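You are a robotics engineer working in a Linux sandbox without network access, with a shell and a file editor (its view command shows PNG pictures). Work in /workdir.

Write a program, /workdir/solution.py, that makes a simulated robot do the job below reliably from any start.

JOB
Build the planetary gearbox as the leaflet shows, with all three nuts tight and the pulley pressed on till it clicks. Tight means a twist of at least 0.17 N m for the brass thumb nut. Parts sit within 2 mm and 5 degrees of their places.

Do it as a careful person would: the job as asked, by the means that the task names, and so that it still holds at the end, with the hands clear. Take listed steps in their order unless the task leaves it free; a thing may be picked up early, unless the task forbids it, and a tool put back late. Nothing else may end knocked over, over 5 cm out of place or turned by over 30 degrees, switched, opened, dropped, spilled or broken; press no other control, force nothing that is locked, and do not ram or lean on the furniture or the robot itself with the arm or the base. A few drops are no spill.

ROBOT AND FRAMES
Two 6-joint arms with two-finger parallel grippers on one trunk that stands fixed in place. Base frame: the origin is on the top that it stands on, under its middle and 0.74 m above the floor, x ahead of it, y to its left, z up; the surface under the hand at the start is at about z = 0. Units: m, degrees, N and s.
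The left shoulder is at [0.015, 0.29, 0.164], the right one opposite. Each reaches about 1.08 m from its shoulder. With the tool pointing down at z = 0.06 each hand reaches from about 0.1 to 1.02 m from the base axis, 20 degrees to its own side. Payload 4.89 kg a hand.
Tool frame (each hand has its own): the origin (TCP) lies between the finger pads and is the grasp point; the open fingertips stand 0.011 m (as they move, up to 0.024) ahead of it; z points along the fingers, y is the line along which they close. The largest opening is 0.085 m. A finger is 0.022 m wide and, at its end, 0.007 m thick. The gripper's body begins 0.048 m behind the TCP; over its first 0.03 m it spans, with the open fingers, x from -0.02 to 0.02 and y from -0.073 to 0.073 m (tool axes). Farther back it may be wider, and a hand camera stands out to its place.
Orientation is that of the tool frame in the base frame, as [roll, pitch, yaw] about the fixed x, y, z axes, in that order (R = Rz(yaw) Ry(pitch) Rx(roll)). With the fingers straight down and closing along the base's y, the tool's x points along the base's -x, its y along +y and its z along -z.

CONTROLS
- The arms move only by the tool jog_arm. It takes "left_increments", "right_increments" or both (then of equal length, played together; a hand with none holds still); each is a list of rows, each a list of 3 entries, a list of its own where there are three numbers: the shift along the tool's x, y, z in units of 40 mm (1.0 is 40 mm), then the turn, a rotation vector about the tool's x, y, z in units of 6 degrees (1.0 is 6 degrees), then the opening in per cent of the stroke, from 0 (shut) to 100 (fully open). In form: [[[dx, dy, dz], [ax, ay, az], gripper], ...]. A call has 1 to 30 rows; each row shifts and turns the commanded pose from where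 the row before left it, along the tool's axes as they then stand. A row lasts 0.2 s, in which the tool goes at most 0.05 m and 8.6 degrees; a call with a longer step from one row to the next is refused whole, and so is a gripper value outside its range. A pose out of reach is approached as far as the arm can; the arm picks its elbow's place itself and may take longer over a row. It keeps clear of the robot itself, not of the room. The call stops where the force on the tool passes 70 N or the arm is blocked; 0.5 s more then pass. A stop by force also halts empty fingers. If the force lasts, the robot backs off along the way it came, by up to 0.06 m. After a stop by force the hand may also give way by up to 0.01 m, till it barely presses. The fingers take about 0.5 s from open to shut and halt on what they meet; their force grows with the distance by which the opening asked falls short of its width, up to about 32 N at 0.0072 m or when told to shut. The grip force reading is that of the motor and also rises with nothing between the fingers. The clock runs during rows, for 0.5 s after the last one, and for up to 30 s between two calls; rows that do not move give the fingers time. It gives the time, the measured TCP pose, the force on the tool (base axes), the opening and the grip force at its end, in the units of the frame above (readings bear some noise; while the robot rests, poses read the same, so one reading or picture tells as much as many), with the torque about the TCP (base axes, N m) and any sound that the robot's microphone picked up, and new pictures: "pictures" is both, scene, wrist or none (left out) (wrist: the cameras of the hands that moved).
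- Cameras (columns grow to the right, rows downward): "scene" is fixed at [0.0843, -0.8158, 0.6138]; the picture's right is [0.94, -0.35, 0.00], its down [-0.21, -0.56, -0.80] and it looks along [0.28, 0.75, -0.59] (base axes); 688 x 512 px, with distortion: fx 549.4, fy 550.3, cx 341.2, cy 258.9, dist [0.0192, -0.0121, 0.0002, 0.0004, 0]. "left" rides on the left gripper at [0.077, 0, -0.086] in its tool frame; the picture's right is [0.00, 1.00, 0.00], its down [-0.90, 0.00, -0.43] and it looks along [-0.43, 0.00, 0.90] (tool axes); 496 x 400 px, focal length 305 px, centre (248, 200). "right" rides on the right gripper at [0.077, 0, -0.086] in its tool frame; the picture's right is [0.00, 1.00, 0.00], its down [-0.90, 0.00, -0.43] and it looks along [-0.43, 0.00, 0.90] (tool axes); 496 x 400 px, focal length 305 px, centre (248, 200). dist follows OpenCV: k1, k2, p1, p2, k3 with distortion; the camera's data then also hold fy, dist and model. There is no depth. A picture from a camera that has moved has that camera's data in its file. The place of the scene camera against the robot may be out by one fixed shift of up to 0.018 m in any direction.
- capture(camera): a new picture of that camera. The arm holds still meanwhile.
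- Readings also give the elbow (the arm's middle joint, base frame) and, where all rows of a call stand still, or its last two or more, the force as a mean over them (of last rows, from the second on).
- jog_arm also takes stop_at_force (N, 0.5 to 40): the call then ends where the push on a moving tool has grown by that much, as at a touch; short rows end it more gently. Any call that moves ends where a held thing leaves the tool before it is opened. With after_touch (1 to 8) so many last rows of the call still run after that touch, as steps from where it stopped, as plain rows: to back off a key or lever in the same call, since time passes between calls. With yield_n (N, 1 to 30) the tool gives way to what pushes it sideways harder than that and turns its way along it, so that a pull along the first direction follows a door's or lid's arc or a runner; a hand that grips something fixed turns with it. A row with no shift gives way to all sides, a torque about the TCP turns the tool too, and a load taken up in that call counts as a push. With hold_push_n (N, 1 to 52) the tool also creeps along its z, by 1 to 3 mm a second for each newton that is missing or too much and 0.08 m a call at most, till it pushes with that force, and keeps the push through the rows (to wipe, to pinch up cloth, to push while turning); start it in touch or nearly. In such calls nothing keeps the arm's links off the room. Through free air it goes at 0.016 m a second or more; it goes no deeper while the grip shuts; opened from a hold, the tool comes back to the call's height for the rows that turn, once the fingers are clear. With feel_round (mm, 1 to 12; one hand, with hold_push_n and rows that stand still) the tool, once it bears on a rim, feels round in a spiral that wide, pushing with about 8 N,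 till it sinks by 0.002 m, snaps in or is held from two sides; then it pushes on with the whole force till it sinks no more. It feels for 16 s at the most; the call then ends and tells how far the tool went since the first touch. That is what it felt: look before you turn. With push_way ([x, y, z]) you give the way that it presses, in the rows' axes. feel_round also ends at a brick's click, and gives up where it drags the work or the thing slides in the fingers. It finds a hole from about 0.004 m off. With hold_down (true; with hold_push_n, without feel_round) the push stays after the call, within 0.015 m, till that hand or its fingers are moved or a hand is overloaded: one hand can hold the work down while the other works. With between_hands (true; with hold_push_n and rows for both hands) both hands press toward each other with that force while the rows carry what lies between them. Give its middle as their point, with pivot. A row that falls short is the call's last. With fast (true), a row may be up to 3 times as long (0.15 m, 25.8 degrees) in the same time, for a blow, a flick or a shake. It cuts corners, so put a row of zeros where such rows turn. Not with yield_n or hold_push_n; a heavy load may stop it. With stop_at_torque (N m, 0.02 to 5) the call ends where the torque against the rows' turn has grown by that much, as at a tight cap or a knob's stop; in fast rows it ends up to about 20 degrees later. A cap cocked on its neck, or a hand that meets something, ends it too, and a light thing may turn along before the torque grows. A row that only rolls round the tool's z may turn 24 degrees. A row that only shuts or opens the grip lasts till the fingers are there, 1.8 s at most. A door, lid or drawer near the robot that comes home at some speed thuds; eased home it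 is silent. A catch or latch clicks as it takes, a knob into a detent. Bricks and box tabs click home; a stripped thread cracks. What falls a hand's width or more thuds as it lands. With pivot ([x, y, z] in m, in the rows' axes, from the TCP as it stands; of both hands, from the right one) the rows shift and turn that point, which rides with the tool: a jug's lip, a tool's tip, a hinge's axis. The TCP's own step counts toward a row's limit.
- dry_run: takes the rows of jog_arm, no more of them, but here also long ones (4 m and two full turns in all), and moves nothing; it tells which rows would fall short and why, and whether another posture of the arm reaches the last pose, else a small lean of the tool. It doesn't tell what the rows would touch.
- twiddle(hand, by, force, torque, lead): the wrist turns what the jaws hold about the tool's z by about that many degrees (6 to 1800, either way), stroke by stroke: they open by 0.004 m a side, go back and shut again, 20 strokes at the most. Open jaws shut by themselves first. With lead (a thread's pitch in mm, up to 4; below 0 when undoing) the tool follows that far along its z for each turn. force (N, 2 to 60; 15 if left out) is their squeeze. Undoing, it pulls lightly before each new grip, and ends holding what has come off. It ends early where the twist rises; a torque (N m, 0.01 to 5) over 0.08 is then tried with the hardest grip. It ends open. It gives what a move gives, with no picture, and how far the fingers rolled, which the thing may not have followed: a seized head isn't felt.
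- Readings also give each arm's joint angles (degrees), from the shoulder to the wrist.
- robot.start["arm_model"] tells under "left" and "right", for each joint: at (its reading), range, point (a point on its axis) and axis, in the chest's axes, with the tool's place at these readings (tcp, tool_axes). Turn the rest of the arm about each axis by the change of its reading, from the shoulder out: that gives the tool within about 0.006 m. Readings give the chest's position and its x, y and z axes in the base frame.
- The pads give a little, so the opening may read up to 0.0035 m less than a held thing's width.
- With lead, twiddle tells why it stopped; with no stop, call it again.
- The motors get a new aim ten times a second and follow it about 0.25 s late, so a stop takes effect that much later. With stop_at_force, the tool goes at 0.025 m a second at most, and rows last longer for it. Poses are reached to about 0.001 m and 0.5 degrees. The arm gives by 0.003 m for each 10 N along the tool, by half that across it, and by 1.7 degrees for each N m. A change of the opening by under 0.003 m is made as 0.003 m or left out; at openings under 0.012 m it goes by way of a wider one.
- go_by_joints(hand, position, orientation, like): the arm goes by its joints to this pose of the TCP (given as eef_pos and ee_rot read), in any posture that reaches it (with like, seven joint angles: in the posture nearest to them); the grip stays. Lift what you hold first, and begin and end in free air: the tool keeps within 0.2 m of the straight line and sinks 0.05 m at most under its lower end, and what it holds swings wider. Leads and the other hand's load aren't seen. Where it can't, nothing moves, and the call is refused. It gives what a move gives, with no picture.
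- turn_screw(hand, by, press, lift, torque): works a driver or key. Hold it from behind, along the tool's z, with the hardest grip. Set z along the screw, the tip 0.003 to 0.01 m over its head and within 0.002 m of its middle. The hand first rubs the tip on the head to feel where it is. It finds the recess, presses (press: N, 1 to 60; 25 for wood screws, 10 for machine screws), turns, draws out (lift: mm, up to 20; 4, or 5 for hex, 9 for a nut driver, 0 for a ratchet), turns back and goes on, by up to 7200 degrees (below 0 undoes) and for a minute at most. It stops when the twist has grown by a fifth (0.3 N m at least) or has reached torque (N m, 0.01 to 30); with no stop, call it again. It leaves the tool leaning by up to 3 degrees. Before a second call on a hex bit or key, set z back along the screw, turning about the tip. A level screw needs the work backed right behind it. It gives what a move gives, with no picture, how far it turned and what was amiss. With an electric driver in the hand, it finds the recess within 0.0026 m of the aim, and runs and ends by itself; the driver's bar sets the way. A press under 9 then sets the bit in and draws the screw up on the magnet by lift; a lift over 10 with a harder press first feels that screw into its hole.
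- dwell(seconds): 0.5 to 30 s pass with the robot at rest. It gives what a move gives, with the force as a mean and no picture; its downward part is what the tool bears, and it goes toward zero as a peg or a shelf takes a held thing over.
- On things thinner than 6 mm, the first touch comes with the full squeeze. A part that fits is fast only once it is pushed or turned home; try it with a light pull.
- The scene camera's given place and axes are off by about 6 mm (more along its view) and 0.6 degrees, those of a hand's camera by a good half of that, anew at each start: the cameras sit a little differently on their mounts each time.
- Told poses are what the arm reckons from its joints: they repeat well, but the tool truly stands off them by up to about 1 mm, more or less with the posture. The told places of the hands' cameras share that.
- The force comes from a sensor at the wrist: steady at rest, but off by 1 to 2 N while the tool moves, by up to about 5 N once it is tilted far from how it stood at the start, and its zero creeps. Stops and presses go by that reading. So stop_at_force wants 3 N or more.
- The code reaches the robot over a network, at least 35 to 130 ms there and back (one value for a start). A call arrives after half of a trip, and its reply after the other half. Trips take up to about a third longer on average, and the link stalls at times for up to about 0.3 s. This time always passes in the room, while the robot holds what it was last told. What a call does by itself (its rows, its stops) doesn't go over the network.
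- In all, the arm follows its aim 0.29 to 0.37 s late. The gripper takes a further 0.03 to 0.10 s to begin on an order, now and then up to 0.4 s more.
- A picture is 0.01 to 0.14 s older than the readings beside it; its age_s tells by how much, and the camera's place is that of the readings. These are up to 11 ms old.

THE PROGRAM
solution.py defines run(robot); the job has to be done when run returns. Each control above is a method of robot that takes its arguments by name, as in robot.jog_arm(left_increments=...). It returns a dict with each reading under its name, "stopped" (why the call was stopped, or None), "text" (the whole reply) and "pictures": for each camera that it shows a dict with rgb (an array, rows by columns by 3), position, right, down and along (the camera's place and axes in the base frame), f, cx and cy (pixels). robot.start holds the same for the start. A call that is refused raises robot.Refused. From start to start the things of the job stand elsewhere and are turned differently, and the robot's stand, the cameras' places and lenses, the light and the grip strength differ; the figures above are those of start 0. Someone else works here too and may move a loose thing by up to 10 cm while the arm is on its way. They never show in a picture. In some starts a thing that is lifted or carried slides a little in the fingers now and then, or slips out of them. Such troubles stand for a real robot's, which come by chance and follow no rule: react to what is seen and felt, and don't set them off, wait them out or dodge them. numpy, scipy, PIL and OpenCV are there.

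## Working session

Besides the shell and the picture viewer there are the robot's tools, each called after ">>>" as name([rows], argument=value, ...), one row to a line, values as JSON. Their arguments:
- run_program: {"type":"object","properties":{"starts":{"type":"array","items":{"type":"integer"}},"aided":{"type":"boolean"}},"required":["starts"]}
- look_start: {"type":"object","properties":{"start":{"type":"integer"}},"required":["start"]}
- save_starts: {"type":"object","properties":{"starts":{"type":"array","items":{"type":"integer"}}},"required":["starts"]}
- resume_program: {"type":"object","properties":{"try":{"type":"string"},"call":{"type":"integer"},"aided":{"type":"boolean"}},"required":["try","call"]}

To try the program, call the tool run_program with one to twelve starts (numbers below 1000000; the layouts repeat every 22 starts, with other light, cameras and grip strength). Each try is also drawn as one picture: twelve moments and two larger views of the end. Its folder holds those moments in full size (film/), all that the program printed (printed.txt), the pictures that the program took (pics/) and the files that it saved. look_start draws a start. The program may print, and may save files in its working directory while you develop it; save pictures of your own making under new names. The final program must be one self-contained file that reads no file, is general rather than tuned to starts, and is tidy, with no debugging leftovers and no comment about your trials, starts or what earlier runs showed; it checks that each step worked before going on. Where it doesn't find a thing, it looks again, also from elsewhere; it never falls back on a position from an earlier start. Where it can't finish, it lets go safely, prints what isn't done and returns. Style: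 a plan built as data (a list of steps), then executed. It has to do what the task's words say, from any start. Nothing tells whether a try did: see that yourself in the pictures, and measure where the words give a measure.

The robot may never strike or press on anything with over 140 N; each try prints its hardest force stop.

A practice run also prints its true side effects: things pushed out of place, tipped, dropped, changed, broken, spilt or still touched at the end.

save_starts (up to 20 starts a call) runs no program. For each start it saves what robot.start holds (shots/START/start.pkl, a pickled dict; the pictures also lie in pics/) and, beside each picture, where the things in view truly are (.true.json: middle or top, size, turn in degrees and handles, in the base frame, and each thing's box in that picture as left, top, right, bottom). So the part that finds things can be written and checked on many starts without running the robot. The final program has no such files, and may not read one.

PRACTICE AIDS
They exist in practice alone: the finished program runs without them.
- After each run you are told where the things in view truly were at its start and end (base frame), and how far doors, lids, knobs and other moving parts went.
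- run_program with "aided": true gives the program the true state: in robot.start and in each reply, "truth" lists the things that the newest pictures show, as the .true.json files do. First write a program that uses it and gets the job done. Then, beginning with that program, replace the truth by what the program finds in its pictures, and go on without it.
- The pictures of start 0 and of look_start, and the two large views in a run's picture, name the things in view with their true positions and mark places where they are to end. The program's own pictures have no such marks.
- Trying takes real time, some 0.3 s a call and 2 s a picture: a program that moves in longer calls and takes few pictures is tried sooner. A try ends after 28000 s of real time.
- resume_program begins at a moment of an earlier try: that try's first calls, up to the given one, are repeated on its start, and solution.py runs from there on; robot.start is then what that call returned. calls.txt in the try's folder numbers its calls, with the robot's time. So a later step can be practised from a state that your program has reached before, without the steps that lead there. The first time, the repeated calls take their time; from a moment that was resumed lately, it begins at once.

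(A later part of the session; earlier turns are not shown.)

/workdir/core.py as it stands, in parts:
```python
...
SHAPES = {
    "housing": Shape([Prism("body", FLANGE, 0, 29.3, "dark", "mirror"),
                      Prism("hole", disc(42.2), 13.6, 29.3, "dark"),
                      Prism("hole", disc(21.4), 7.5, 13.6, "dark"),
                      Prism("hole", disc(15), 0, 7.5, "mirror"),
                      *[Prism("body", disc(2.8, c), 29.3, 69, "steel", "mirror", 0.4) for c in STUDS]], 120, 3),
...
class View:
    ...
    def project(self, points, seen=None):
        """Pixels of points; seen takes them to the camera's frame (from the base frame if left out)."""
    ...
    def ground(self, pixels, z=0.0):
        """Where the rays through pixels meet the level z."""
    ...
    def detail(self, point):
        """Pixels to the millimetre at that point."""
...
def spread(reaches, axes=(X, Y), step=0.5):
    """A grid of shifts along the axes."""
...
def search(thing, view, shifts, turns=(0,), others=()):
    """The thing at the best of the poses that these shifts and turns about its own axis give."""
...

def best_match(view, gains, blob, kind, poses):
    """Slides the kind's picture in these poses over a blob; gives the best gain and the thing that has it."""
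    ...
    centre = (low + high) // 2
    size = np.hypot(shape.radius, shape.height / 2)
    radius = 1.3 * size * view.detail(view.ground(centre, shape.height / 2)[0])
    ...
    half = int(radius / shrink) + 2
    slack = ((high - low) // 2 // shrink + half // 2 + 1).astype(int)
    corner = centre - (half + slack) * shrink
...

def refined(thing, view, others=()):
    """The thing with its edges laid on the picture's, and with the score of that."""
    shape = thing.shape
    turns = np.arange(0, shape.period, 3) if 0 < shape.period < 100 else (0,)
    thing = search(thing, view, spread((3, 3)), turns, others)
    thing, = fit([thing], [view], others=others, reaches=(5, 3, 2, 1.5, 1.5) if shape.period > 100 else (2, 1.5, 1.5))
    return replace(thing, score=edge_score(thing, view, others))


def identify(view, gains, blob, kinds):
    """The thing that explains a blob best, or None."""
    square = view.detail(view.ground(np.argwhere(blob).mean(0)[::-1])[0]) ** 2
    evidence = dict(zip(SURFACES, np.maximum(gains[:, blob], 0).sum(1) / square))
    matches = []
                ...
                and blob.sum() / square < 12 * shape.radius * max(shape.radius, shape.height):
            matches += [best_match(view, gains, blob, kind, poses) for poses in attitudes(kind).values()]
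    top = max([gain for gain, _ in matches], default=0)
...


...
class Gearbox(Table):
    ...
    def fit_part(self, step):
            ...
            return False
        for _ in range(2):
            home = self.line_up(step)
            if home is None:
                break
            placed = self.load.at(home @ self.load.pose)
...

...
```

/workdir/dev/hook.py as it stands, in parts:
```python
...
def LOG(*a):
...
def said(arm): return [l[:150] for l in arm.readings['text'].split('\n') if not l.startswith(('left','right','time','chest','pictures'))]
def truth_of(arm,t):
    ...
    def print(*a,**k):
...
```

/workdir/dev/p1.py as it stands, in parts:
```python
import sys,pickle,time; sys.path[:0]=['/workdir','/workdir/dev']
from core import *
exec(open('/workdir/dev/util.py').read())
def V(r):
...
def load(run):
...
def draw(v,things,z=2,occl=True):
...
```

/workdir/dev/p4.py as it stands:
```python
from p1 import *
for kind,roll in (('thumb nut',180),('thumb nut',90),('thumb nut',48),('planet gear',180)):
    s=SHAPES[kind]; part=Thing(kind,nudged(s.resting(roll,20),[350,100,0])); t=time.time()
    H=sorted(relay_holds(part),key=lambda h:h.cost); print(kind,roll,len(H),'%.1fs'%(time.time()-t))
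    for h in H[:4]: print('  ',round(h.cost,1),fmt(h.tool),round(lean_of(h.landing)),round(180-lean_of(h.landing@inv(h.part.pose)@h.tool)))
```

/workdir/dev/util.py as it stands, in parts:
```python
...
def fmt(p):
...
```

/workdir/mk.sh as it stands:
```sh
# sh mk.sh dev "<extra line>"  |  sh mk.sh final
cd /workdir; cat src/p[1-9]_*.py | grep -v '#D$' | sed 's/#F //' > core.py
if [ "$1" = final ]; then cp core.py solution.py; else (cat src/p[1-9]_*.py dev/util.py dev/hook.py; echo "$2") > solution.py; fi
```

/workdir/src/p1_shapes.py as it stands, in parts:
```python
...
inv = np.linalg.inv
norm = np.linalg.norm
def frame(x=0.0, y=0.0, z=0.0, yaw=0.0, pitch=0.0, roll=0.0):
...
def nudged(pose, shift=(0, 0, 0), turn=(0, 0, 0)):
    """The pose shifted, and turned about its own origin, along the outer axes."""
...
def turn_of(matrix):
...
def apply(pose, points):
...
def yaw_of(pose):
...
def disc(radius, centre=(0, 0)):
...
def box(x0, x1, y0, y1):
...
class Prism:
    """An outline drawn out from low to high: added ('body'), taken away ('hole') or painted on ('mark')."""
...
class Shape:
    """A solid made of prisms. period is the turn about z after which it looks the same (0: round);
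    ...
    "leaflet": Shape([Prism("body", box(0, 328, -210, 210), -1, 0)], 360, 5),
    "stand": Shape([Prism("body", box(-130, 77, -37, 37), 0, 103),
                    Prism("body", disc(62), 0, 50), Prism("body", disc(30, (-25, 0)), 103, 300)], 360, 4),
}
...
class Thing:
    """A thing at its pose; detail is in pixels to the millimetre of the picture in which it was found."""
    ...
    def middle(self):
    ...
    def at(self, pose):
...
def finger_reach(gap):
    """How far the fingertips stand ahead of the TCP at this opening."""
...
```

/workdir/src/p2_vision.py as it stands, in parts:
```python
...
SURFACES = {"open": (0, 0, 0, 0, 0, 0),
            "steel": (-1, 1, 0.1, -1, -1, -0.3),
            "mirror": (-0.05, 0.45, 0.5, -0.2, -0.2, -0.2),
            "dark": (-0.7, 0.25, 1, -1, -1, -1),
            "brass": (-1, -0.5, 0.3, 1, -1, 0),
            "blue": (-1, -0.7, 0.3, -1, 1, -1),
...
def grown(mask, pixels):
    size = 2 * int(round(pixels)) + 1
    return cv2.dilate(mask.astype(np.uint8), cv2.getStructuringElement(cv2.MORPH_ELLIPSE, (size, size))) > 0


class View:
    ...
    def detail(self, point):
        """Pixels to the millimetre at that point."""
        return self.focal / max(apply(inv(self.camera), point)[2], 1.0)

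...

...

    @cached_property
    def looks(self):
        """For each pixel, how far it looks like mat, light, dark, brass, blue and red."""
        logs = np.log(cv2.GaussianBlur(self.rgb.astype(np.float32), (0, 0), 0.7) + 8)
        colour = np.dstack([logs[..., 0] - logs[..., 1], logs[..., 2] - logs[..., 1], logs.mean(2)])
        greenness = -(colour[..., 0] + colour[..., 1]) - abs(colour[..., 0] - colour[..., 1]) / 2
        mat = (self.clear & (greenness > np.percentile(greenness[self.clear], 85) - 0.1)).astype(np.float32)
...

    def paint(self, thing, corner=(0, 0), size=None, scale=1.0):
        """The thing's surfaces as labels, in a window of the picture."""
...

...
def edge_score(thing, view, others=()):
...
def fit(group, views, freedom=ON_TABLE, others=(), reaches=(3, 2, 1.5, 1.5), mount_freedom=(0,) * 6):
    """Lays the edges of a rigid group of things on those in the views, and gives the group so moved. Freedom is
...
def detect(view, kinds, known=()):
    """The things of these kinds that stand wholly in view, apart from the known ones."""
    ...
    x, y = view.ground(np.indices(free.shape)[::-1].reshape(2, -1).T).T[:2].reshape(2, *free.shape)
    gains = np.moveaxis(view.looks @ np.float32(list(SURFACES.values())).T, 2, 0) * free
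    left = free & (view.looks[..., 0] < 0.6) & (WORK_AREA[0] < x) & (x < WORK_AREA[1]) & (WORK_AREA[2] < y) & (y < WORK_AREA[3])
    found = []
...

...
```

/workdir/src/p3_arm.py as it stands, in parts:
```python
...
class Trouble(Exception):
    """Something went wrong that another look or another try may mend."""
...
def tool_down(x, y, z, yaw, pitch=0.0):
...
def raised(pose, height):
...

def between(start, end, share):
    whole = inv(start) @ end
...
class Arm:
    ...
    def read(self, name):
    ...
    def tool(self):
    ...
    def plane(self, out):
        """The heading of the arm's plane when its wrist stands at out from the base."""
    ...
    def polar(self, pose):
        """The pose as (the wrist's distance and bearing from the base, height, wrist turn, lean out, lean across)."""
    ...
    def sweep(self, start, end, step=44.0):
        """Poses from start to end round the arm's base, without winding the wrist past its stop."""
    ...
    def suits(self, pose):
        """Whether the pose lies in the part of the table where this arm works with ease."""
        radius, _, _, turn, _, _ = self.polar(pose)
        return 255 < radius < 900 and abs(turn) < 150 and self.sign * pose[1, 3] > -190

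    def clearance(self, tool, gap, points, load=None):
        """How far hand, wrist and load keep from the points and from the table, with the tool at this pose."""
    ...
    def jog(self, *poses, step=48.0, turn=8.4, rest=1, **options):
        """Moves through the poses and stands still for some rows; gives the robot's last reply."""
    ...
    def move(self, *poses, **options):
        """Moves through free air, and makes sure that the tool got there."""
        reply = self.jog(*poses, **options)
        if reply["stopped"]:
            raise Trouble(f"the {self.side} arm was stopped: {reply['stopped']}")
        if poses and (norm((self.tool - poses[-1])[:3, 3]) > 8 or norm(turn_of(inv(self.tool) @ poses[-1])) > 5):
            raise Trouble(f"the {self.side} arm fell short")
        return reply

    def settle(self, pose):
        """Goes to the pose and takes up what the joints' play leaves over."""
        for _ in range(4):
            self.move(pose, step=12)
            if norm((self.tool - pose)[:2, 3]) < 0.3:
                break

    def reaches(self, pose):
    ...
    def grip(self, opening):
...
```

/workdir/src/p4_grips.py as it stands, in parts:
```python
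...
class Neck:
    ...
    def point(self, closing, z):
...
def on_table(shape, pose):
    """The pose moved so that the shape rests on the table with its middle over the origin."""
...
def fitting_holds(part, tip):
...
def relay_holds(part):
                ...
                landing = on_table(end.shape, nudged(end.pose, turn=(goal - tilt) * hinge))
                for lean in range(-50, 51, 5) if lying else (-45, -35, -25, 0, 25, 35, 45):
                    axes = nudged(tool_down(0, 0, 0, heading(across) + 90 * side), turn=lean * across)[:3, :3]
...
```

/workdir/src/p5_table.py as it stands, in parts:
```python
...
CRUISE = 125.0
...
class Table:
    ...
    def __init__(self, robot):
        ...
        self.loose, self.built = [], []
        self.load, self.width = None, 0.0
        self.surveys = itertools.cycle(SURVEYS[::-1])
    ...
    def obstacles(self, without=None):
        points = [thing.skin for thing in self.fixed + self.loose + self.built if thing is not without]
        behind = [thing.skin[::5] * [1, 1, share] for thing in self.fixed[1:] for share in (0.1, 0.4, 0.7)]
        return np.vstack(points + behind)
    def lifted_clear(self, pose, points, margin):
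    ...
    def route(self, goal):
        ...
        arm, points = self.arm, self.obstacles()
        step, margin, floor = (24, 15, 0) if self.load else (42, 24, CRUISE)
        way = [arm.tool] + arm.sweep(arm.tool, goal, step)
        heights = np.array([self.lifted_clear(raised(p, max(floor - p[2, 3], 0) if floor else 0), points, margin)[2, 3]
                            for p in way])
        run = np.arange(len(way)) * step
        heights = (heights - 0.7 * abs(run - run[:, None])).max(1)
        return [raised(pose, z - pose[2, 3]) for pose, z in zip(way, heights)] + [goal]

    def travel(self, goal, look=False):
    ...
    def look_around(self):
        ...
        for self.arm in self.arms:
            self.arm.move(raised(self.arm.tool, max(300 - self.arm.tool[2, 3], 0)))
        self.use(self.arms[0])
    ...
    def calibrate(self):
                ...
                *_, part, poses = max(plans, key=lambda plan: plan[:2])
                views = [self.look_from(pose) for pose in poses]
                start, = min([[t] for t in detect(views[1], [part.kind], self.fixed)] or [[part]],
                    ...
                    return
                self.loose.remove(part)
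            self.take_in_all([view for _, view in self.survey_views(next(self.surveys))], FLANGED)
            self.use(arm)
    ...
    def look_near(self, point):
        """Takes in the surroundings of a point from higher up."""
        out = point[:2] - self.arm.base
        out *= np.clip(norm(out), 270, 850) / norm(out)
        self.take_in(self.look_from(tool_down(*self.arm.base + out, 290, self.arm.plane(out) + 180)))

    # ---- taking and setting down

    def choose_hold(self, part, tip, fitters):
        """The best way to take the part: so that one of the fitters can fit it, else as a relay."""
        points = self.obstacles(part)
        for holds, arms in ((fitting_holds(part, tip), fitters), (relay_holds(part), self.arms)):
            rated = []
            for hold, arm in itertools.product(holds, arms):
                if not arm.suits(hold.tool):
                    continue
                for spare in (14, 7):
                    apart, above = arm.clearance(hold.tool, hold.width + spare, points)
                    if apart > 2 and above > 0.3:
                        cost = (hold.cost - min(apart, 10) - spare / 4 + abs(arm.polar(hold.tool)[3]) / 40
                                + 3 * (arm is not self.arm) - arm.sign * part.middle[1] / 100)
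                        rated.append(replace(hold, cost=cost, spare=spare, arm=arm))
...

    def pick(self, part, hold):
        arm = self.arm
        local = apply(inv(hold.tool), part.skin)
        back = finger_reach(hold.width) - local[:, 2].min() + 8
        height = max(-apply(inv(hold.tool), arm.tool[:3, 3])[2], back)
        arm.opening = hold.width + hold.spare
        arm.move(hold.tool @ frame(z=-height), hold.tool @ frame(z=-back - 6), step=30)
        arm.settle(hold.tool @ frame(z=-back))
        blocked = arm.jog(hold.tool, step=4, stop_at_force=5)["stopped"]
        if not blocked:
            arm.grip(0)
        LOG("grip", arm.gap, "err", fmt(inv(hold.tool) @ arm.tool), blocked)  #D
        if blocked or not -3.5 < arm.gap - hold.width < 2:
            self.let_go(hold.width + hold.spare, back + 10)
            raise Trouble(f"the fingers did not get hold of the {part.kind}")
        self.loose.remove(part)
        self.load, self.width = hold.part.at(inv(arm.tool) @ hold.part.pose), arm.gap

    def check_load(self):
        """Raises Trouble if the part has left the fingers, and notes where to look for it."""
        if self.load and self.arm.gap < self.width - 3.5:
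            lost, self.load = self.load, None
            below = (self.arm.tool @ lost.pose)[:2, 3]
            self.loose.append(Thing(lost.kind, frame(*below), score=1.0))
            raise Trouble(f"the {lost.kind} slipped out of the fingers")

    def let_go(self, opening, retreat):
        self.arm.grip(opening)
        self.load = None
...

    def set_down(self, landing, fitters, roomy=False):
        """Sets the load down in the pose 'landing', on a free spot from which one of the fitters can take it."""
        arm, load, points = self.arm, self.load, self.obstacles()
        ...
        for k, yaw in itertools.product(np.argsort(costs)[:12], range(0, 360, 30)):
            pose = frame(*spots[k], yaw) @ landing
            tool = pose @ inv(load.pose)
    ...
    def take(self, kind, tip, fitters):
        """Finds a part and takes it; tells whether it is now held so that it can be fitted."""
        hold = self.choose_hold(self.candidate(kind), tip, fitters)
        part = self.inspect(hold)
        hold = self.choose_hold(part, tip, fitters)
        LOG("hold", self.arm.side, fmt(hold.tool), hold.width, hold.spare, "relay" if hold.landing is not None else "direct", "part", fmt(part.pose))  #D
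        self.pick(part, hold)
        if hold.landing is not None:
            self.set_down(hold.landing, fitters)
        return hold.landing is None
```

```bash
cd /workdir && python - <<'E'
import re
def sub(f,a,b,n=1):
    s=open(f).read(); assert s.count(a)>=1,(f,a); open(f,'w').write(s.replace(a,b) if n==0 else s.replace(a,b,n))
f='src/p1_shapes.py'
sub(f,'''    "stand": Shape([Prism("body", box(-130, 77, -37, 37), 0, 103),
                    Prism("body", disc(62), 0, 50), Prism("body", disc(30, (-25, 0)), 103, 300)], 360, 4),''',
'''    "stand": Shape([Prism("body", disc(50), 0, 25), Prism("body", disc(41), 25, 78),
                    Prism("body", box(-125, 79, -31, 31), 78, 103), Prism("body", disc(20, (-8, 0)), 103, 190),
                    Prism("body", disc(35, (-35, 0)), 190, 380)], 360, 3),''')
f='src/p2_vision.py'
sub(f,'''    size = 2 * int(round(pixels)) + 1
    return cv2.dilate(mask.astype(np.uint8), cv2.getStructuringElement(cv2.MORPH_ELLIPSE, (size, size))) > 0''',
'''    return cv2.distanceTransform((mask == 0).astype(np.uint8), cv2.DIST_L2, 5) <= pixels + 0.5''')
sub(f,"max(apply(inv(self.camera), point)[2], 1.0)","max(apply(inv(self.camera), point)[2], 100.0)")
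sub(f,'''    def paint(self, thing''','''    @cached_property
    def gains(self):
        """For each kind of surface, how much each pixel speaks for it."""
        return np.moveaxis(self.looks @ np.float32(list(SURFACES.values())).T, 2, 0) * self.clear

    def paint(self, thing''')
sub(f,"    gains = np.moveaxis(view.looks @ np.float32(list(SURFACES.values())).T, 2, 0) * free\n","    gains = view.gains * free\n")
f='src/p4_grips.py'
sub(f,"range(-50, 51, 5) if lying else (-45, -35, -25, 0, 25, 35, 45)","range(-60, 61, 5) if lying else (-60, -45, -35, -25, 0, 25, 35, 45, 60)")
f='src/p3_arm.py'
sub(f,'''        return 255 < radius < 900 and abs(turn) < 150 and self.sign * pose[1, 3] > -190''',
'''        across = np.clip(0.8 * (pose[0, 3] - 50), 0, 190)
        return 255 < radius < 900 and abs(turn) < 150 and self.sign * pose[1, 3] > -across''')
sub(f,'''        """Moves through free air, and makes sure that the tool got there."""
        reply = self.jog(*poses, **options)
        if reply["stopped"]:
            raise Trouble(f"the {self.side} arm was stopped: {reply['stopped']}")
        if poses and (norm((self.tool - poses[-1])[:3, 3]) > 8 or norm(turn_of(inv(self.tool) @ poses[-1])) > 5):
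            raise Trouble(f"the {self.side} arm fell short")
        return reply
''','''        """Moves through free air; where the tool does not get to the end, it goes back the way it came."""
        way = [self.tool, *poses]
        reply = self.jog(*poses, **options)
        if reply["stopped"]:
            raise Trouble(f"the {self.side} arm was stopped: {reply['stopped']}")
        left = [norm((self.tool - pose)[:3, 3]) + 1.5 * norm(turn_of(inv(self.tool) @ pose)) for pose in way]
        if left[-1] > 10:
            LOG("short", fmt(self.tool), fmt(way[-1]), self.read("joint angles"), said(self))  #D
            self.jog(*way[np.argmin(left)::-1], step=30)
            raise Trouble(f"the {self.side} arm fell short")
        return reply
''')
sub(f,'''        for _ in range(4):
            self.move(pose, step=12)
            if norm((self.tool - pose)[:2, 3]) < 0.3:
                break
''','''        for _ in range(2):
            if norm((self.tool - pose)[:2, 3]) > 0.4:
                self.move(pose)
''')
sub(f,'''"""Goes to the pose and takes up what the joints' play leaves over."""''','''"""Takes up what the joints' play has left over of the way to the pose."""''')

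f='src/p5_table.py'
sub(f,"self.load, self.width = None, 0.0","self.load, self.width, self.landing = None, 0.0, None")
sub(f,"for thing in self.fixed[1:] for share in (0.1, 0.4, 0.7)]","for thing in self.fixed for share in (0.1, 0.4, 0.7)]")
sub(f,'''        step, margin, floor = (24, 15, 0) if self.load else (42, 24, CRUISE)
        way = [arm.tool] + arm.sweep(arm.tool, goal, step)
        heights = np.array([self.lifted_clear(raised(p, max(floor - p[2, 3], 0) if floor else 0), points, margin)[2, 3]
                            for p in way])
        run = np.arange(len(way)) * step
        heights = (heights - 0.7 * abs(run - run[:, None])).max(1)
        return [raised(pose, z - pose[2, 3]) for pose, z in zip(way, heights)] + [goal]
''','''        step, margin, slope = (20, 15, 1.2) if self.load else (40, 24, 0.7)
        way = [arm.tool] + arm.sweep(arm.tool, goal, step)
        if self.load:
            way[1:-1] = [at_height(pose, min(way[0][2, 3], goal[2, 3])) for pose in way[1:-1]]
        else:
            way = [at_height(pose, max(pose[2, 3], CRUISE)) for pose in way]
        heights = np.array([self.lifted_clear(pose, points, margin)[2, 3] for pose in way])
        run = np.cumsum([0, *(norm((a - b)[:2, 3]) for a, b in zip(way, way[1:]))])
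        heights = (heights - slope * abs(run - run[:, None])).max(1)
        return [at_height(pose, z) for pose, z in zip(way, heights)] + [goal]
''')
sub(f,"self.arm.move(raised(self.arm.tool, max(300 - self.arm.tool[2, 3], 0)))","self.arm.move(at_height(self.arm.tool, max(300, self.arm.tool[2, 3])))")
s=open(f).read(); a=s.index("                views = [self.look_from(pose) for pose in poses]"); b=s.index("                self.loose.remove(part)\n            self.take_in_all")
s=s[:a]+'''                mount = find_mount(part, [self.look_from(pose) for pose in poses], self.fixed)
                if mount is not None:
                    arm.mount = mount
                    return
'''+s[b:]; open(f,'w').write(s)
sub(f,'''    def choose_hold(self, part, tip, fitters):
        """The best way to take the part: so that one of the fitters can fit it, else as a relay."""
        points = self.obstacles(part)
        for holds, arms in ((fitting_holds(part, tip), fitters), (relay_holds(part), self.arms)):
            rated = []
            for hold, arm in itertools.product(holds, arms):
                if not arm.suits(hold.tool):
                    continue
''','''    def choose_hold(self, part, tip, fitters, arms):
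        """The best way for one of the arms to take the part: so that a fitter can fit it, else as a relay."""
        points = self.obstacles(part)
        for holds, able in ((fitting_holds(part, tip), fitters), (relay_holds(part), arms)):
            rated = []
            for hold, arm in itertools.product(holds, arms):
                if arm not in able or not arm.suits(hold.tool):
                    continue
''')
sub(f,'''                        cost = (hold.cost - min(apart, 10) - spare / 4 + abs(arm.polar(hold.tool)[3]) / 40
''','''                        cost = (hold.cost - min(apart, 10) - spare / 4 + abs(arm.polar(hold.tool)[3]) / 40
''')
s=open(f).read(); a=s.index("    def pick(self"); b=s.index("    def let_go(")
s=s[:a]+'''    def pick(self, part, hold):
        arm = self.arm
        back = finger_reach(hold.width) - apply(inv(hold.tool), part.skin)[:, 2].min() + 10
        arm.opening = hold.width + hold.spare
        arm.move(*self.route(hold.tool @ frame(z=-back - 15)), hold.tool @ frame(z=-back), step=40)
        blocked = arm.jog(hold.tool, step=4.5, stop_at_force=5)["stopped"]
        if not blocked:
            arm.grip(0)
        LOG("grip", arm.gap, "err", fmt(inv(hold.tool) @ arm.tool), blocked)  #D
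        if blocked or not -3.5 < arm.gap - hold.width < 2:
            self.let_go(hold.width + hold.spare, back + 10)
            self.look_near(part.middle)
            raise Trouble(f"the fingers did not get hold of the {part.kind}")
        self.loose.remove(part)
        held = inv(arm.tool) @ hold.part.pose
        self.load, self.width = hold.part.at(nudged(held, (inv(hold.tool) @ hold.part.pose - held)[1, 3] * Y)), arm.gap
        self.landing = on_table(part.shape, np.eye(4)) if hold.landing is None else hold.landing

    def check_load(self):
        """If the part has left the fingers, looks where it has fallen and raises Trouble."""
        if self.load and self.arm.gap < self.width - 3.5:
            lost, self.load = self.load.at(self.arm.tool @ self.load.pose), None
            LOG("SLIP", lost.kind, fmt(lost.pose), "gearbox", self.built and (lost.middle - self.built[0].middle).round(), said(self.arm))  #D
            self.look_near(lost.middle)
            LOG("  lies", truth_of(self.arm, lost))  #D
            raise Trouble(f"the {lost.kind} slipped out of the fingers")

'''+s[b:]; open(f,'w').write(s)
sub(f,'''    def set_down(self, landing, fitters, roomy=False):
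        """Sets the load down in the pose 'landing', on a free spot from which one of the fitters can take it."""''',
'''    def set_down(self, fitters, roomy=False):
        """Sets the load down on a free spot from which one of the fitters can take it; if roomy, each of them."""''')
sub(f,"pose = frame(*spots[k], yaw) @ landing","pose = frame(*spots[k], yaw) @ self.landing")
sub(f,'''        hold = self.choose_hold(self.candidate(kind), tip, fitters)
        part = self.inspect(hold)
        hold = self.choose_hold(part, tip, fitters)
''','''        part = self.inspect(self.choose_hold(self.candidate(kind), tip, fitters, self.arms))
        hold = self.choose_hold(part, tip, fitters, [self.arm])
''')
sub(f,"self.set_down(hold.landing, fitters)","self.set_down(fitters)")
sub(f,'''        out = point[:2] - self.arm.base
        out *= np.clip(norm(out), 270, 850) / norm(out)
        self.take_in(self.look_from(tool_down(*self.arm.base + out, 290, self.arm.plane(out) + 180)))
''','''        self.take_in(self.look_from(self.arm.overlook(point)))
''')
sub('src/p3_arm.py','''    def clearance(self''','''    def overlook(self, point, height=250.0):
        """A pose from which the camera has the point and its surroundings in view."""
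        out = point[:2] - self.base
        out *= np.clip(norm(out), 270, 850) / norm(out)
        return tool_down(*self.base + out, height, self.plane(out) + 180)

    def clearance(self''')
sub('src/p3_arm.py','''def between(''','''def at_height(pose, z):
    return raised(pose, z - pose[2, 3])


def between(''')
open('src/p2_vision.py','a').write('''
def find_mount(part, views, fixed):
    """The camera's place on the hand, from views of a large part from all sides; None if they do not agree."""
    sightings = [(view, thing) for view in views for thing in detect(view, [part.kind], fixed)
                 if norm(thing.middle - part.middle) < 30 and thing.score > 0.4]
    if len(sightings) < 3:
        return None
    x, y, *slip = np.linalg.lstsq(np.vstack([np.c_[np.eye(2), -view.tool[:2, :2]] for view, _ in sightings]),
                                  np.concatenate([thing.middle[:2] for _, thing in sightings]), rcond=None)[0]
    for view in views:
        view.mount = nudged(view.mount, [*slip, 0])
    placed, = fit([part.at(frame(x, y, 0, yaw_of(sightings[1][1].pose)))], views,
                  reaches=(8, 6, 4, 3, 2, 1.5, 1.5), mount_freedom=(5, 5, 5, 1, 1, 1))
    LOG("calibration", part.kind, len(sightings), fmt(placed.pose), fmt(views[0].mount), np.round([edge_score(placed, v) for v in views], 2))  #D
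    return views[0].mount if min(edge_score(placed, view) for view in views) > 0.42 else None

''')
E
tail -30 src/p2_vision.py | head -12; sh mk.sh dev ""; cd dev; sed -i 's/^exec(open/import core; core.LOG=print\nexec(open/' p1.py; echo "core.fmt=fmt" >> p1.py; sed -i 's/^from core import \*/import solution as core; from solution import */; s/^import core; //' p1.py; cat > p5.py <<'E'
from p1 import *
NOM=frame(77, 0, -86, pitch=-25.5) @ frame(yaw=90)
for run,xy in(('013_start2',(295,-30)),('013_start1',(302,28)),('013_start5',(333,0)),('013_start17',(253,51))):
  D=load(run)
  for ns in ((11,12,13,14),(16,17,18,19)):
    if run=='013_start2' and ns[0]==16: continue
    t=time.time(); vs=[V(D[n]) for n in ns]
    for v in vs: v.mount=NOM
    find_mount(Thing('housing',frame(*xy)),vs,[Thing('stand',np.eye(4))]); print('%.1fs'%(time.time()-t))
E
python p5.py; python p4.py | head -5; grep -h calibration ../runs/013_start{1,5,17}/log.txt | cut -c1-140
```

```text
    points = np.array(rim(9) + rim(40) + rim(-9))
    wanted = np.repeat([-1, -1, 2], len(points) // 3)
    shifts = spread((160, 320), step=8) + [470, 0, 0]
    best = -np.inf, None
    for yaw in range(-20, 21, 4):
        pose = frame(yaw=yaw, pitch=-LEAFLET_SLOPE)
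        places = apply(pose, points) + shifts[:, None]
        scores = sum(v.sample((v.looks[..., 0] - 0.5) * v.clear, v.project(places)) @ wanted for v in views)
        if scores.max() > best[0]:
            best = scores.max(), nudged(pose, shifts[scores.argmax()])
    return fit([Thing("leaflet", best[1])], views, reaches=(12, 9, 6, 4, 3))[0]
calibration housing 3 (295.12 -30.04 0.00 | r0.0 p0.0 y29.6) (71.37 3.81 -83.04 | r-25.6 p-0.2 y90.4) [0.69 0.65 0.67 0.71]
1.5s
calibration housing 3 (302.83 28.18 0.00 | r0.0 p0.0 y28.2) (75.53 -1.61 -87.73 | r-25.3 p-0.2 y89.8) [0.66 0.61 0.68 0.67]
1.5s
calibration housing 4 (303.22 27.91 0.00 | r0.0 p0.0 y27.7) (77.74 0.69 -89.14 | r-25.4 p0.1 y90.3) [0.69 0.68 0.7  0.73]
1.5s
calibration housing 4 (333.63 -0.19 0.00 | r0.0 p0.0 y95.6) (75.71 -2.21 -86.01 | r-25.5 p-0.2 y89.6) [0.62 0.61 0.6  0.6 ]
1.4s
calibration housing 4 (333.98 -0.18 0.00 | r0.0 p0.0 y96.1) (76.80 2.77 -88.58 | r-25.5 p-0.0 y89.3) [0.67 0.67 0.68 0.65]
1.2s
calibration housing 4 (253.99 50.68 0.00 | r0.0 p0.0 y29.2) (79.22 2.80 -92.05 | r-25.0 p0.4 y90.1) [0.67 0.64 0.65 0.68]
1.4s
1.1s
thumb nut 180 240 0.2s
   53.5 (356.04 83.41 22.77 | r0.0 p-60.0 y110.0) 90 30
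   53.5 (332.42 98.46 22.77 | r0.0 p60.0 y-175.0) 90 30
   53.5 (332.42 98.46 22.77 | r0.0 p-60.0 y5.0) 90 30
   53.5 (332.62 103.06 22.77 | r0.0 p60.0 y170.0) 90 30
[14 47s] calibration right housing (302.82 28.19 0.00 | r0.0 p0.0 y28.1) (75.51 -1.60 -87.67 | r-25.3 p-0.2 y89.8) [np.float64(0.66), np.flo
[19 72s] calibration left housing (303.22 27.92 0.00 | r0.0 p0.0 y27.7) (77.72 0.69 -89.09 | r-25.4 p0.1 y90.3) [np.float64(0.69), np.float6
[14 48s] calibration right housing (333.63 -0.19 0.00 | r0.0 p0.0 y95.6) (75.70 -2.19 -85.95 | r-25.5 p-0.2 y89.7) [np.float64(0.62), np.flo
[19 72s] calibration left housing (333.98 -0.18 0.00 | r0.0 p0.0 y96.1) (76.80 2.75 -88.52 | r-25.5 p-0.0 y89.3) [np.float64(0.68), np.float
[14 48s] calibration right housing (253.99 50.68 0.00 | r0.0 p0.0 y29.2) (79.20 2.79 -91.99 | r-25.0 p0.4 y90.1) [np.float64(0.67), np.float
[19 73s] calibration left housing (254.10 50.22 0.00 | r0.0 p0.0 y29.4) (77.43 -1.28 -92.62 | r-25.3 p0.2 y90.0) [np.float64(0.65), np.float
```

```bash
cd /workdir && cat > dev/ed.py <<'E'
def sub(f,a,b):
    f='/workdir/src/'+{1:'p1_shapes',2:'p2_vision',3:'p3_arm',4:'p4_grips',5:'p5_table',6:'p6_build'}[f]+'.py'
    s=open(f).read(); assert s.count(a)==1,(f,s.count(a),a); open(f,'w').write(s.replace(a,b))
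def cut(f,a,b,new):
    f='/workdir/src/'+{1:'p1_shapes',2:'p2_vision',3:'p3_arm',4:'p4_grips',5:'p5_table',6:'p6_build'}[f]+'.py'
    s=open(f).read(); assert s.count(a)==1,(f,s.count(a),a); i=s.index(a); j=s.index(b,i+1) if b else len(s); open(f,'w').write(s[:i]+new+s[j:])
E
cd dev && python - <<'E'
from ed import *
cut(2,'def best_match(','    size = np.hypot','''def best_match(view, gains, centre, extent, kind, poses):
    """Slides the kind's picture in these poses over the pixels within extent of centre; gives the best gain and
    the thing that has it."""
    shape, centre = SHAPES[kind], np.round(centre).astype(int)
''')
sub(2,"slack = ((high - low) // 2 // shrink + half // 2 + 1).astype(int)","slack = (extent // shrink + half // 2 + 1).astype(int)")
sub(2,'''    square = view.detail(view.ground(np.argwhere(blob).mean(0)[::-1])[0]) ** 2
''','''    pixels = np.argwhere(blob)[:, ::-1]
    centre, extent = (pixels.min(0) + pixels.max(0)) / 2, np.ptp(pixels, axis=0) / 2
    square = view.detail(view.ground(centre)[0]) ** 2
''')
sub(2,"best_match(view, gains, blob, kind, poses) for poses","best_match(view, gains, centre, extent, kind, poses) for poses")
sub(2,'''def identify(''','''def relocate(thing, view, reach, others=()):
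    """An upright flanged part, found again within about that reach of where it was thought to be."""
    poses = [frame(z=thing.pose[2, 3], yaw=yaw_of(thing.pose) + turn) for turn in range(-56, 60, 8)]
    for distance in (reach, 0):
        extent = np.full(2, distance * view.detail(thing.middle))
        thing = best_match(view, view.gains, view.project(thing.middle), extent, thing.kind, poses)[1]
    return refined(thing, view, others)


def identify(''')
cut(2,'def find_mount(','    x, y, *slip','''def find_mount(part, views):
    """The camera's place on the hand, from views of a large part from all sides; None if they do not agree."""
    sightings = [(view, thing) for view in views if (thing := relocate(part, view, 20)).score > 0.4]
    if len(sightings) < 3:
        return None
''')
sub(5,"find_mount(part, [self.look_from(pose) for pose in poses], self.fixed)","find_mount(part, [self.look_from(pose) for pose in poses])")
E
cd ..; sh mk.sh dev ""; cd dev; sed -i "s/,vs,\[Thing('stand',np.eye(4))\])/,vs)/" p5.py; python p5.py
```

```text
calibration housing 4 (295.12 -30.04 -0.00 | r0.0 p0.0 y29.6) (71.37 3.82 -83.04 | r-25.6 p-0.2 y90.4) [0.69 0.65 0.67 0.71]
1.0s
calibration housing 4 (302.83 28.18 0.00 | r0.0 p0.0 y28.2) (75.53 -1.61 -87.73 | r-25.3 p-0.2 y89.8) [0.66 0.61 0.68 0.67]
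1.0s
calibration housing 4 (303.20 27.97 0.00 | r0.0 p0.0 y32.1) (77.70 0.64 -89.11 | r-25.4 p0.1 y90.4) [0.48 0.47 0.52 0.52]
1.0s
calibration housing 4 (333.63 -0.19 0.00 | r0.0 p0.0 y-24.4) (75.71 -2.21 -86.03 | r-25.5 p-0.2 y89.7) [0.62 0.6  0.6  0.6 ]
1.0s
calibration housing 4 (333.97 -0.18 0.00 | r0.0 p0.0 y-23.9) (76.81 2.76 -88.59 | r-25.5 p-0.0 y89.3) [0.68 0.68 0.68 0.65]
1.0s
calibration housing 4 (253.99 50.68 0.00 | r0.0 p0.0 y29.2) (79.21 2.81 -92.05 | r-25.0 p0.4 y90.1) [0.67 0.64 0.65 0.68]
1.0s
0.7s
```

```bash
cd /workdir/dev && cat > p6.py <<'E'
from p1 import *
NOM=frame(77, 0, -86, pitch=-25.5) @ frame(yaw=90)
ims=[]
for run,xy in(('013_start1',(302,28)),('013_start17',(253,51))):
    D=load(run); vs=[V(D[n]) for n in (16,17,18,19)]
    for v in vs:
        v.mount=NOM; t=relocate(Thing('housing',frame(*xy)),v,20); print(fmt(t.pose),t.score); ims.append(draw(v,[t],1))
cv2.imwrite('/workdir/v/a.png',np.vstack([np.hstack(ims[:4]),np.hstack(ims[4:])]))
E
python p6.py
```

```text
(303.11 28.85 0.00 | r0.0 p0.0 y31.1) 0.5047853773775378
(302.44 27.26 0.00 | r0.0 p0.0 y32.7) 0.4701926963711492
(303.06 26.62 0.00 | r0.0 p0.0 y23.5) 0.4460654767179663
(303.21 27.53 0.00 | r0.0 p0.0 y24.0) 0.4851043542935889
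(255.41 51.12 0.00 | r0.0 p0.0 y32.1) 0.4086337466029276
(255.13 49.50 0.00 | r0.0 p0.0 y29.1) 0.5143452693502978
(253.07 53.15 -0.00 | r0.0 p0.0 y32.2) 0.386858504359015
(251.43 48.58 0.00 | r0.0 p0.0 y17.2) 0.34366867952726254
```

View /workdir/v/a.png

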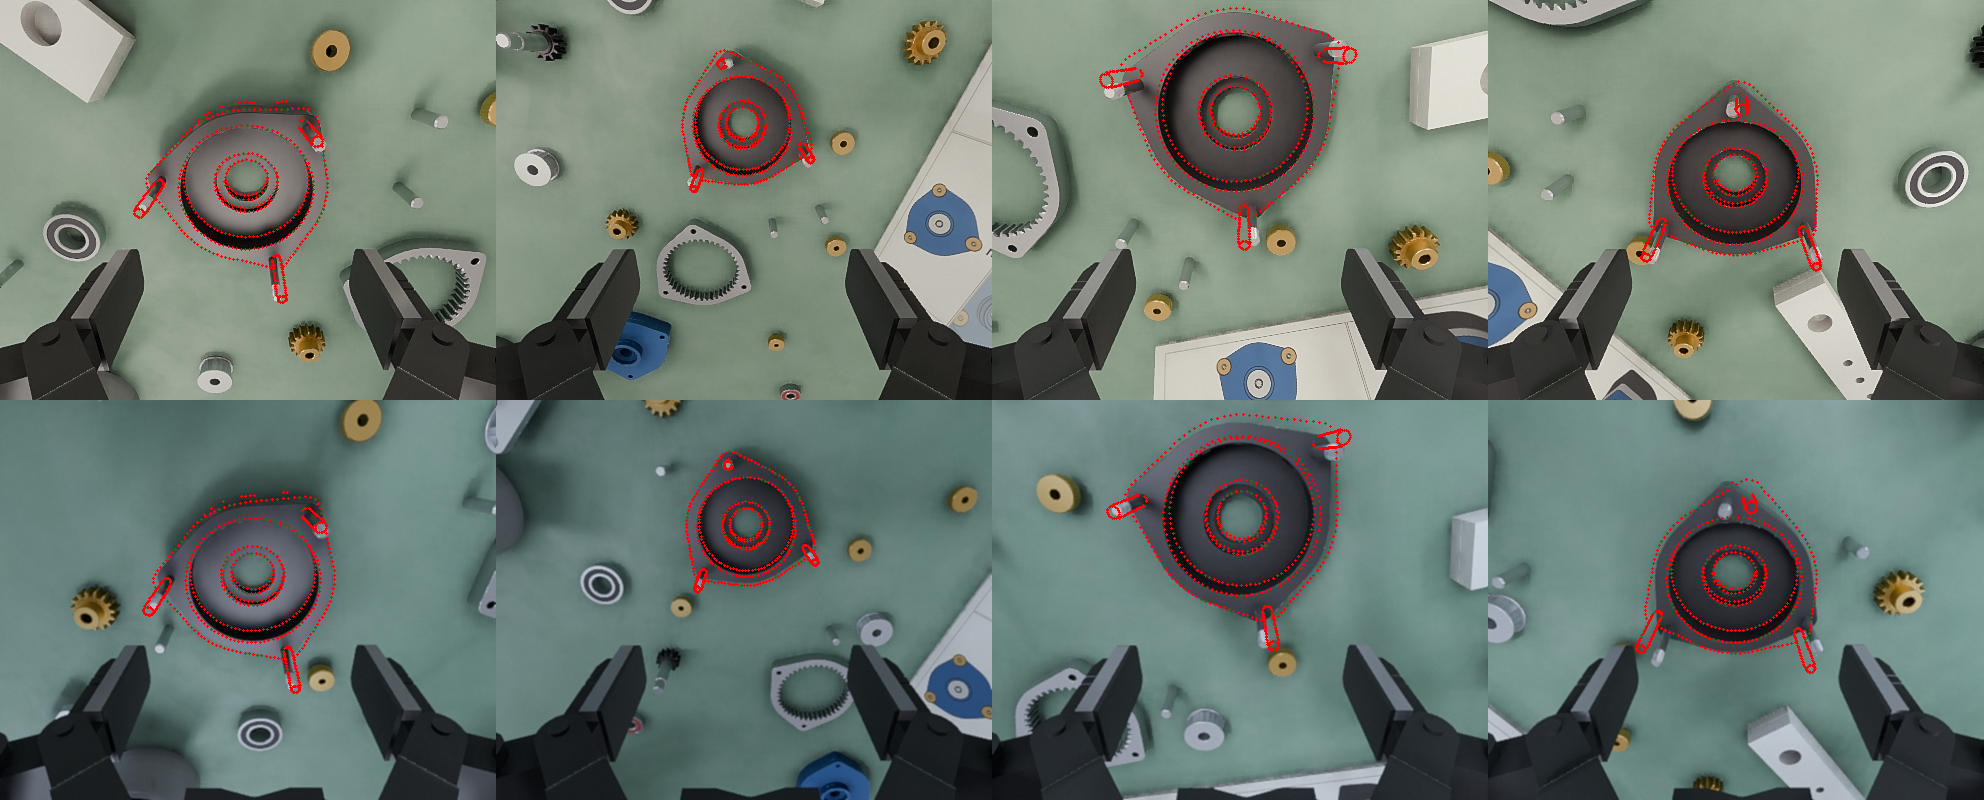

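```bash
cd /workdir/dev && python - <<'E'
from ed import *
cut(2,'def refined(','def relocate(','''def refined(thing, view, others=()):
    """The thing with its edges laid on the picture's, and with the score of that."""
    period = thing.shape.period
    turns = np.arange(-15, 15, 1.5 if period > 100 else 3) if period else (0,)
    thing = search(thing, view, spread((3, 3), step=0.75 if period > 100 else 0.5), turns, others)
    thing, = fit([thing], [view], others=others, reaches=(5, 3, 2, 1.5, 1.5) if period > 100 else (2, 1.5, 1.5))
    return replace(thing, score=edge_score(thing, view, others))


''')
cut(2,'def find_mount(',None,'''def find_mount(part, views):
    """The camera's place on the hand, from views of a large part from all sides; None if they do not agree."""
    sightings = [relocate(part, view, 20) for view in views]
    x, y, *slip = np.linalg.lstsq(np.vstack([np.c_[np.eye(2), -view.tool[:2, :2]] for view in views]),
                                  np.concatenate([thing.middle[:2] for thing in sightings]), rcond=None)[0]
    for view in views:
        view.mount = nudged(view.mount, [*slip, 0])
    part = part.at(frame(x, y, 0, yaw_of(max(sightings, key=lambda thing: thing.score).pose)))
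    for reaches in ((8, 6, 4, 3, 2), (3, 2, 1.5, 1.5)):
        part = max((part.at(part.pose @ frame(yaw=turn)) for turn in np.arange(-9, 10, 1.5)),
                   key=lambda thing: sum(edge_score(thing, view) for view in views))
        part, = fit([part], views, reaches=reaches, mount_freedom=(5, 5, 5, 1, 1, 1))
    LOG("calibration", part.kind, fmt(part.pose), fmt(views[0].mount), np.round([edge_score(part, v) for v in views], 2))  #D
    return views[0].mount if min(edge_score(part, view) for view in views) > 0.45 else None


''')
E
cd ..; sh mk.sh dev ""; cd dev; python p5.py
```

```text
calibration housing (295.12 -30.04 0.00 | r0.0 p0.0 y29.6) (71.37 3.83 -83.03 | r-25.6 p-0.2 y90.4) [0.69 0.65 0.67 0.71]
2.3s
calibration housing (302.83 28.18 0.00 | r0.0 p0.0 y28.2) (75.53 -1.60 -87.74 | r-25.3 p-0.2 y89.8) [0.66 0.61 0.68 0.67]
2.3s
calibration housing (303.22 27.92 0.00 | r0.0 p0.0 y27.7) (77.73 0.68 -89.15 | r-25.4 p0.1 y90.3) [0.69 0.68 0.7  0.73]
2.0s
calibration housing (333.63 -0.20 0.00 | r0.0 p0.0 y-24.4) (75.70 -2.19 -86.03 | r-25.5 p-0.2 y89.7) [0.62 0.6  0.6  0.6 ]
2.2s
calibration housing (333.97 -0.18 0.00 | r0.0 p0.0 y-23.9) (76.83 2.75 -88.59 | r-25.5 p-0.0 y89.3) [0.68 0.68 0.68 0.65]
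2.3s
calibration housing (253.99 50.69 0.00 | r0.0 p0.0 y29.2) (79.19 2.79 -92.06 | r-25.0 p0.4 y90.1) [0.67 0.64 0.65 0.68]
2.2s
calibration housing (254.10 50.22 0.00 | r0.0 p0.0 y29.4) (77.44 -1.29 -92.68 | r-25.3 p0.2 y90.0) [0.65 0.64 0.66 0.68]
2.2s
```

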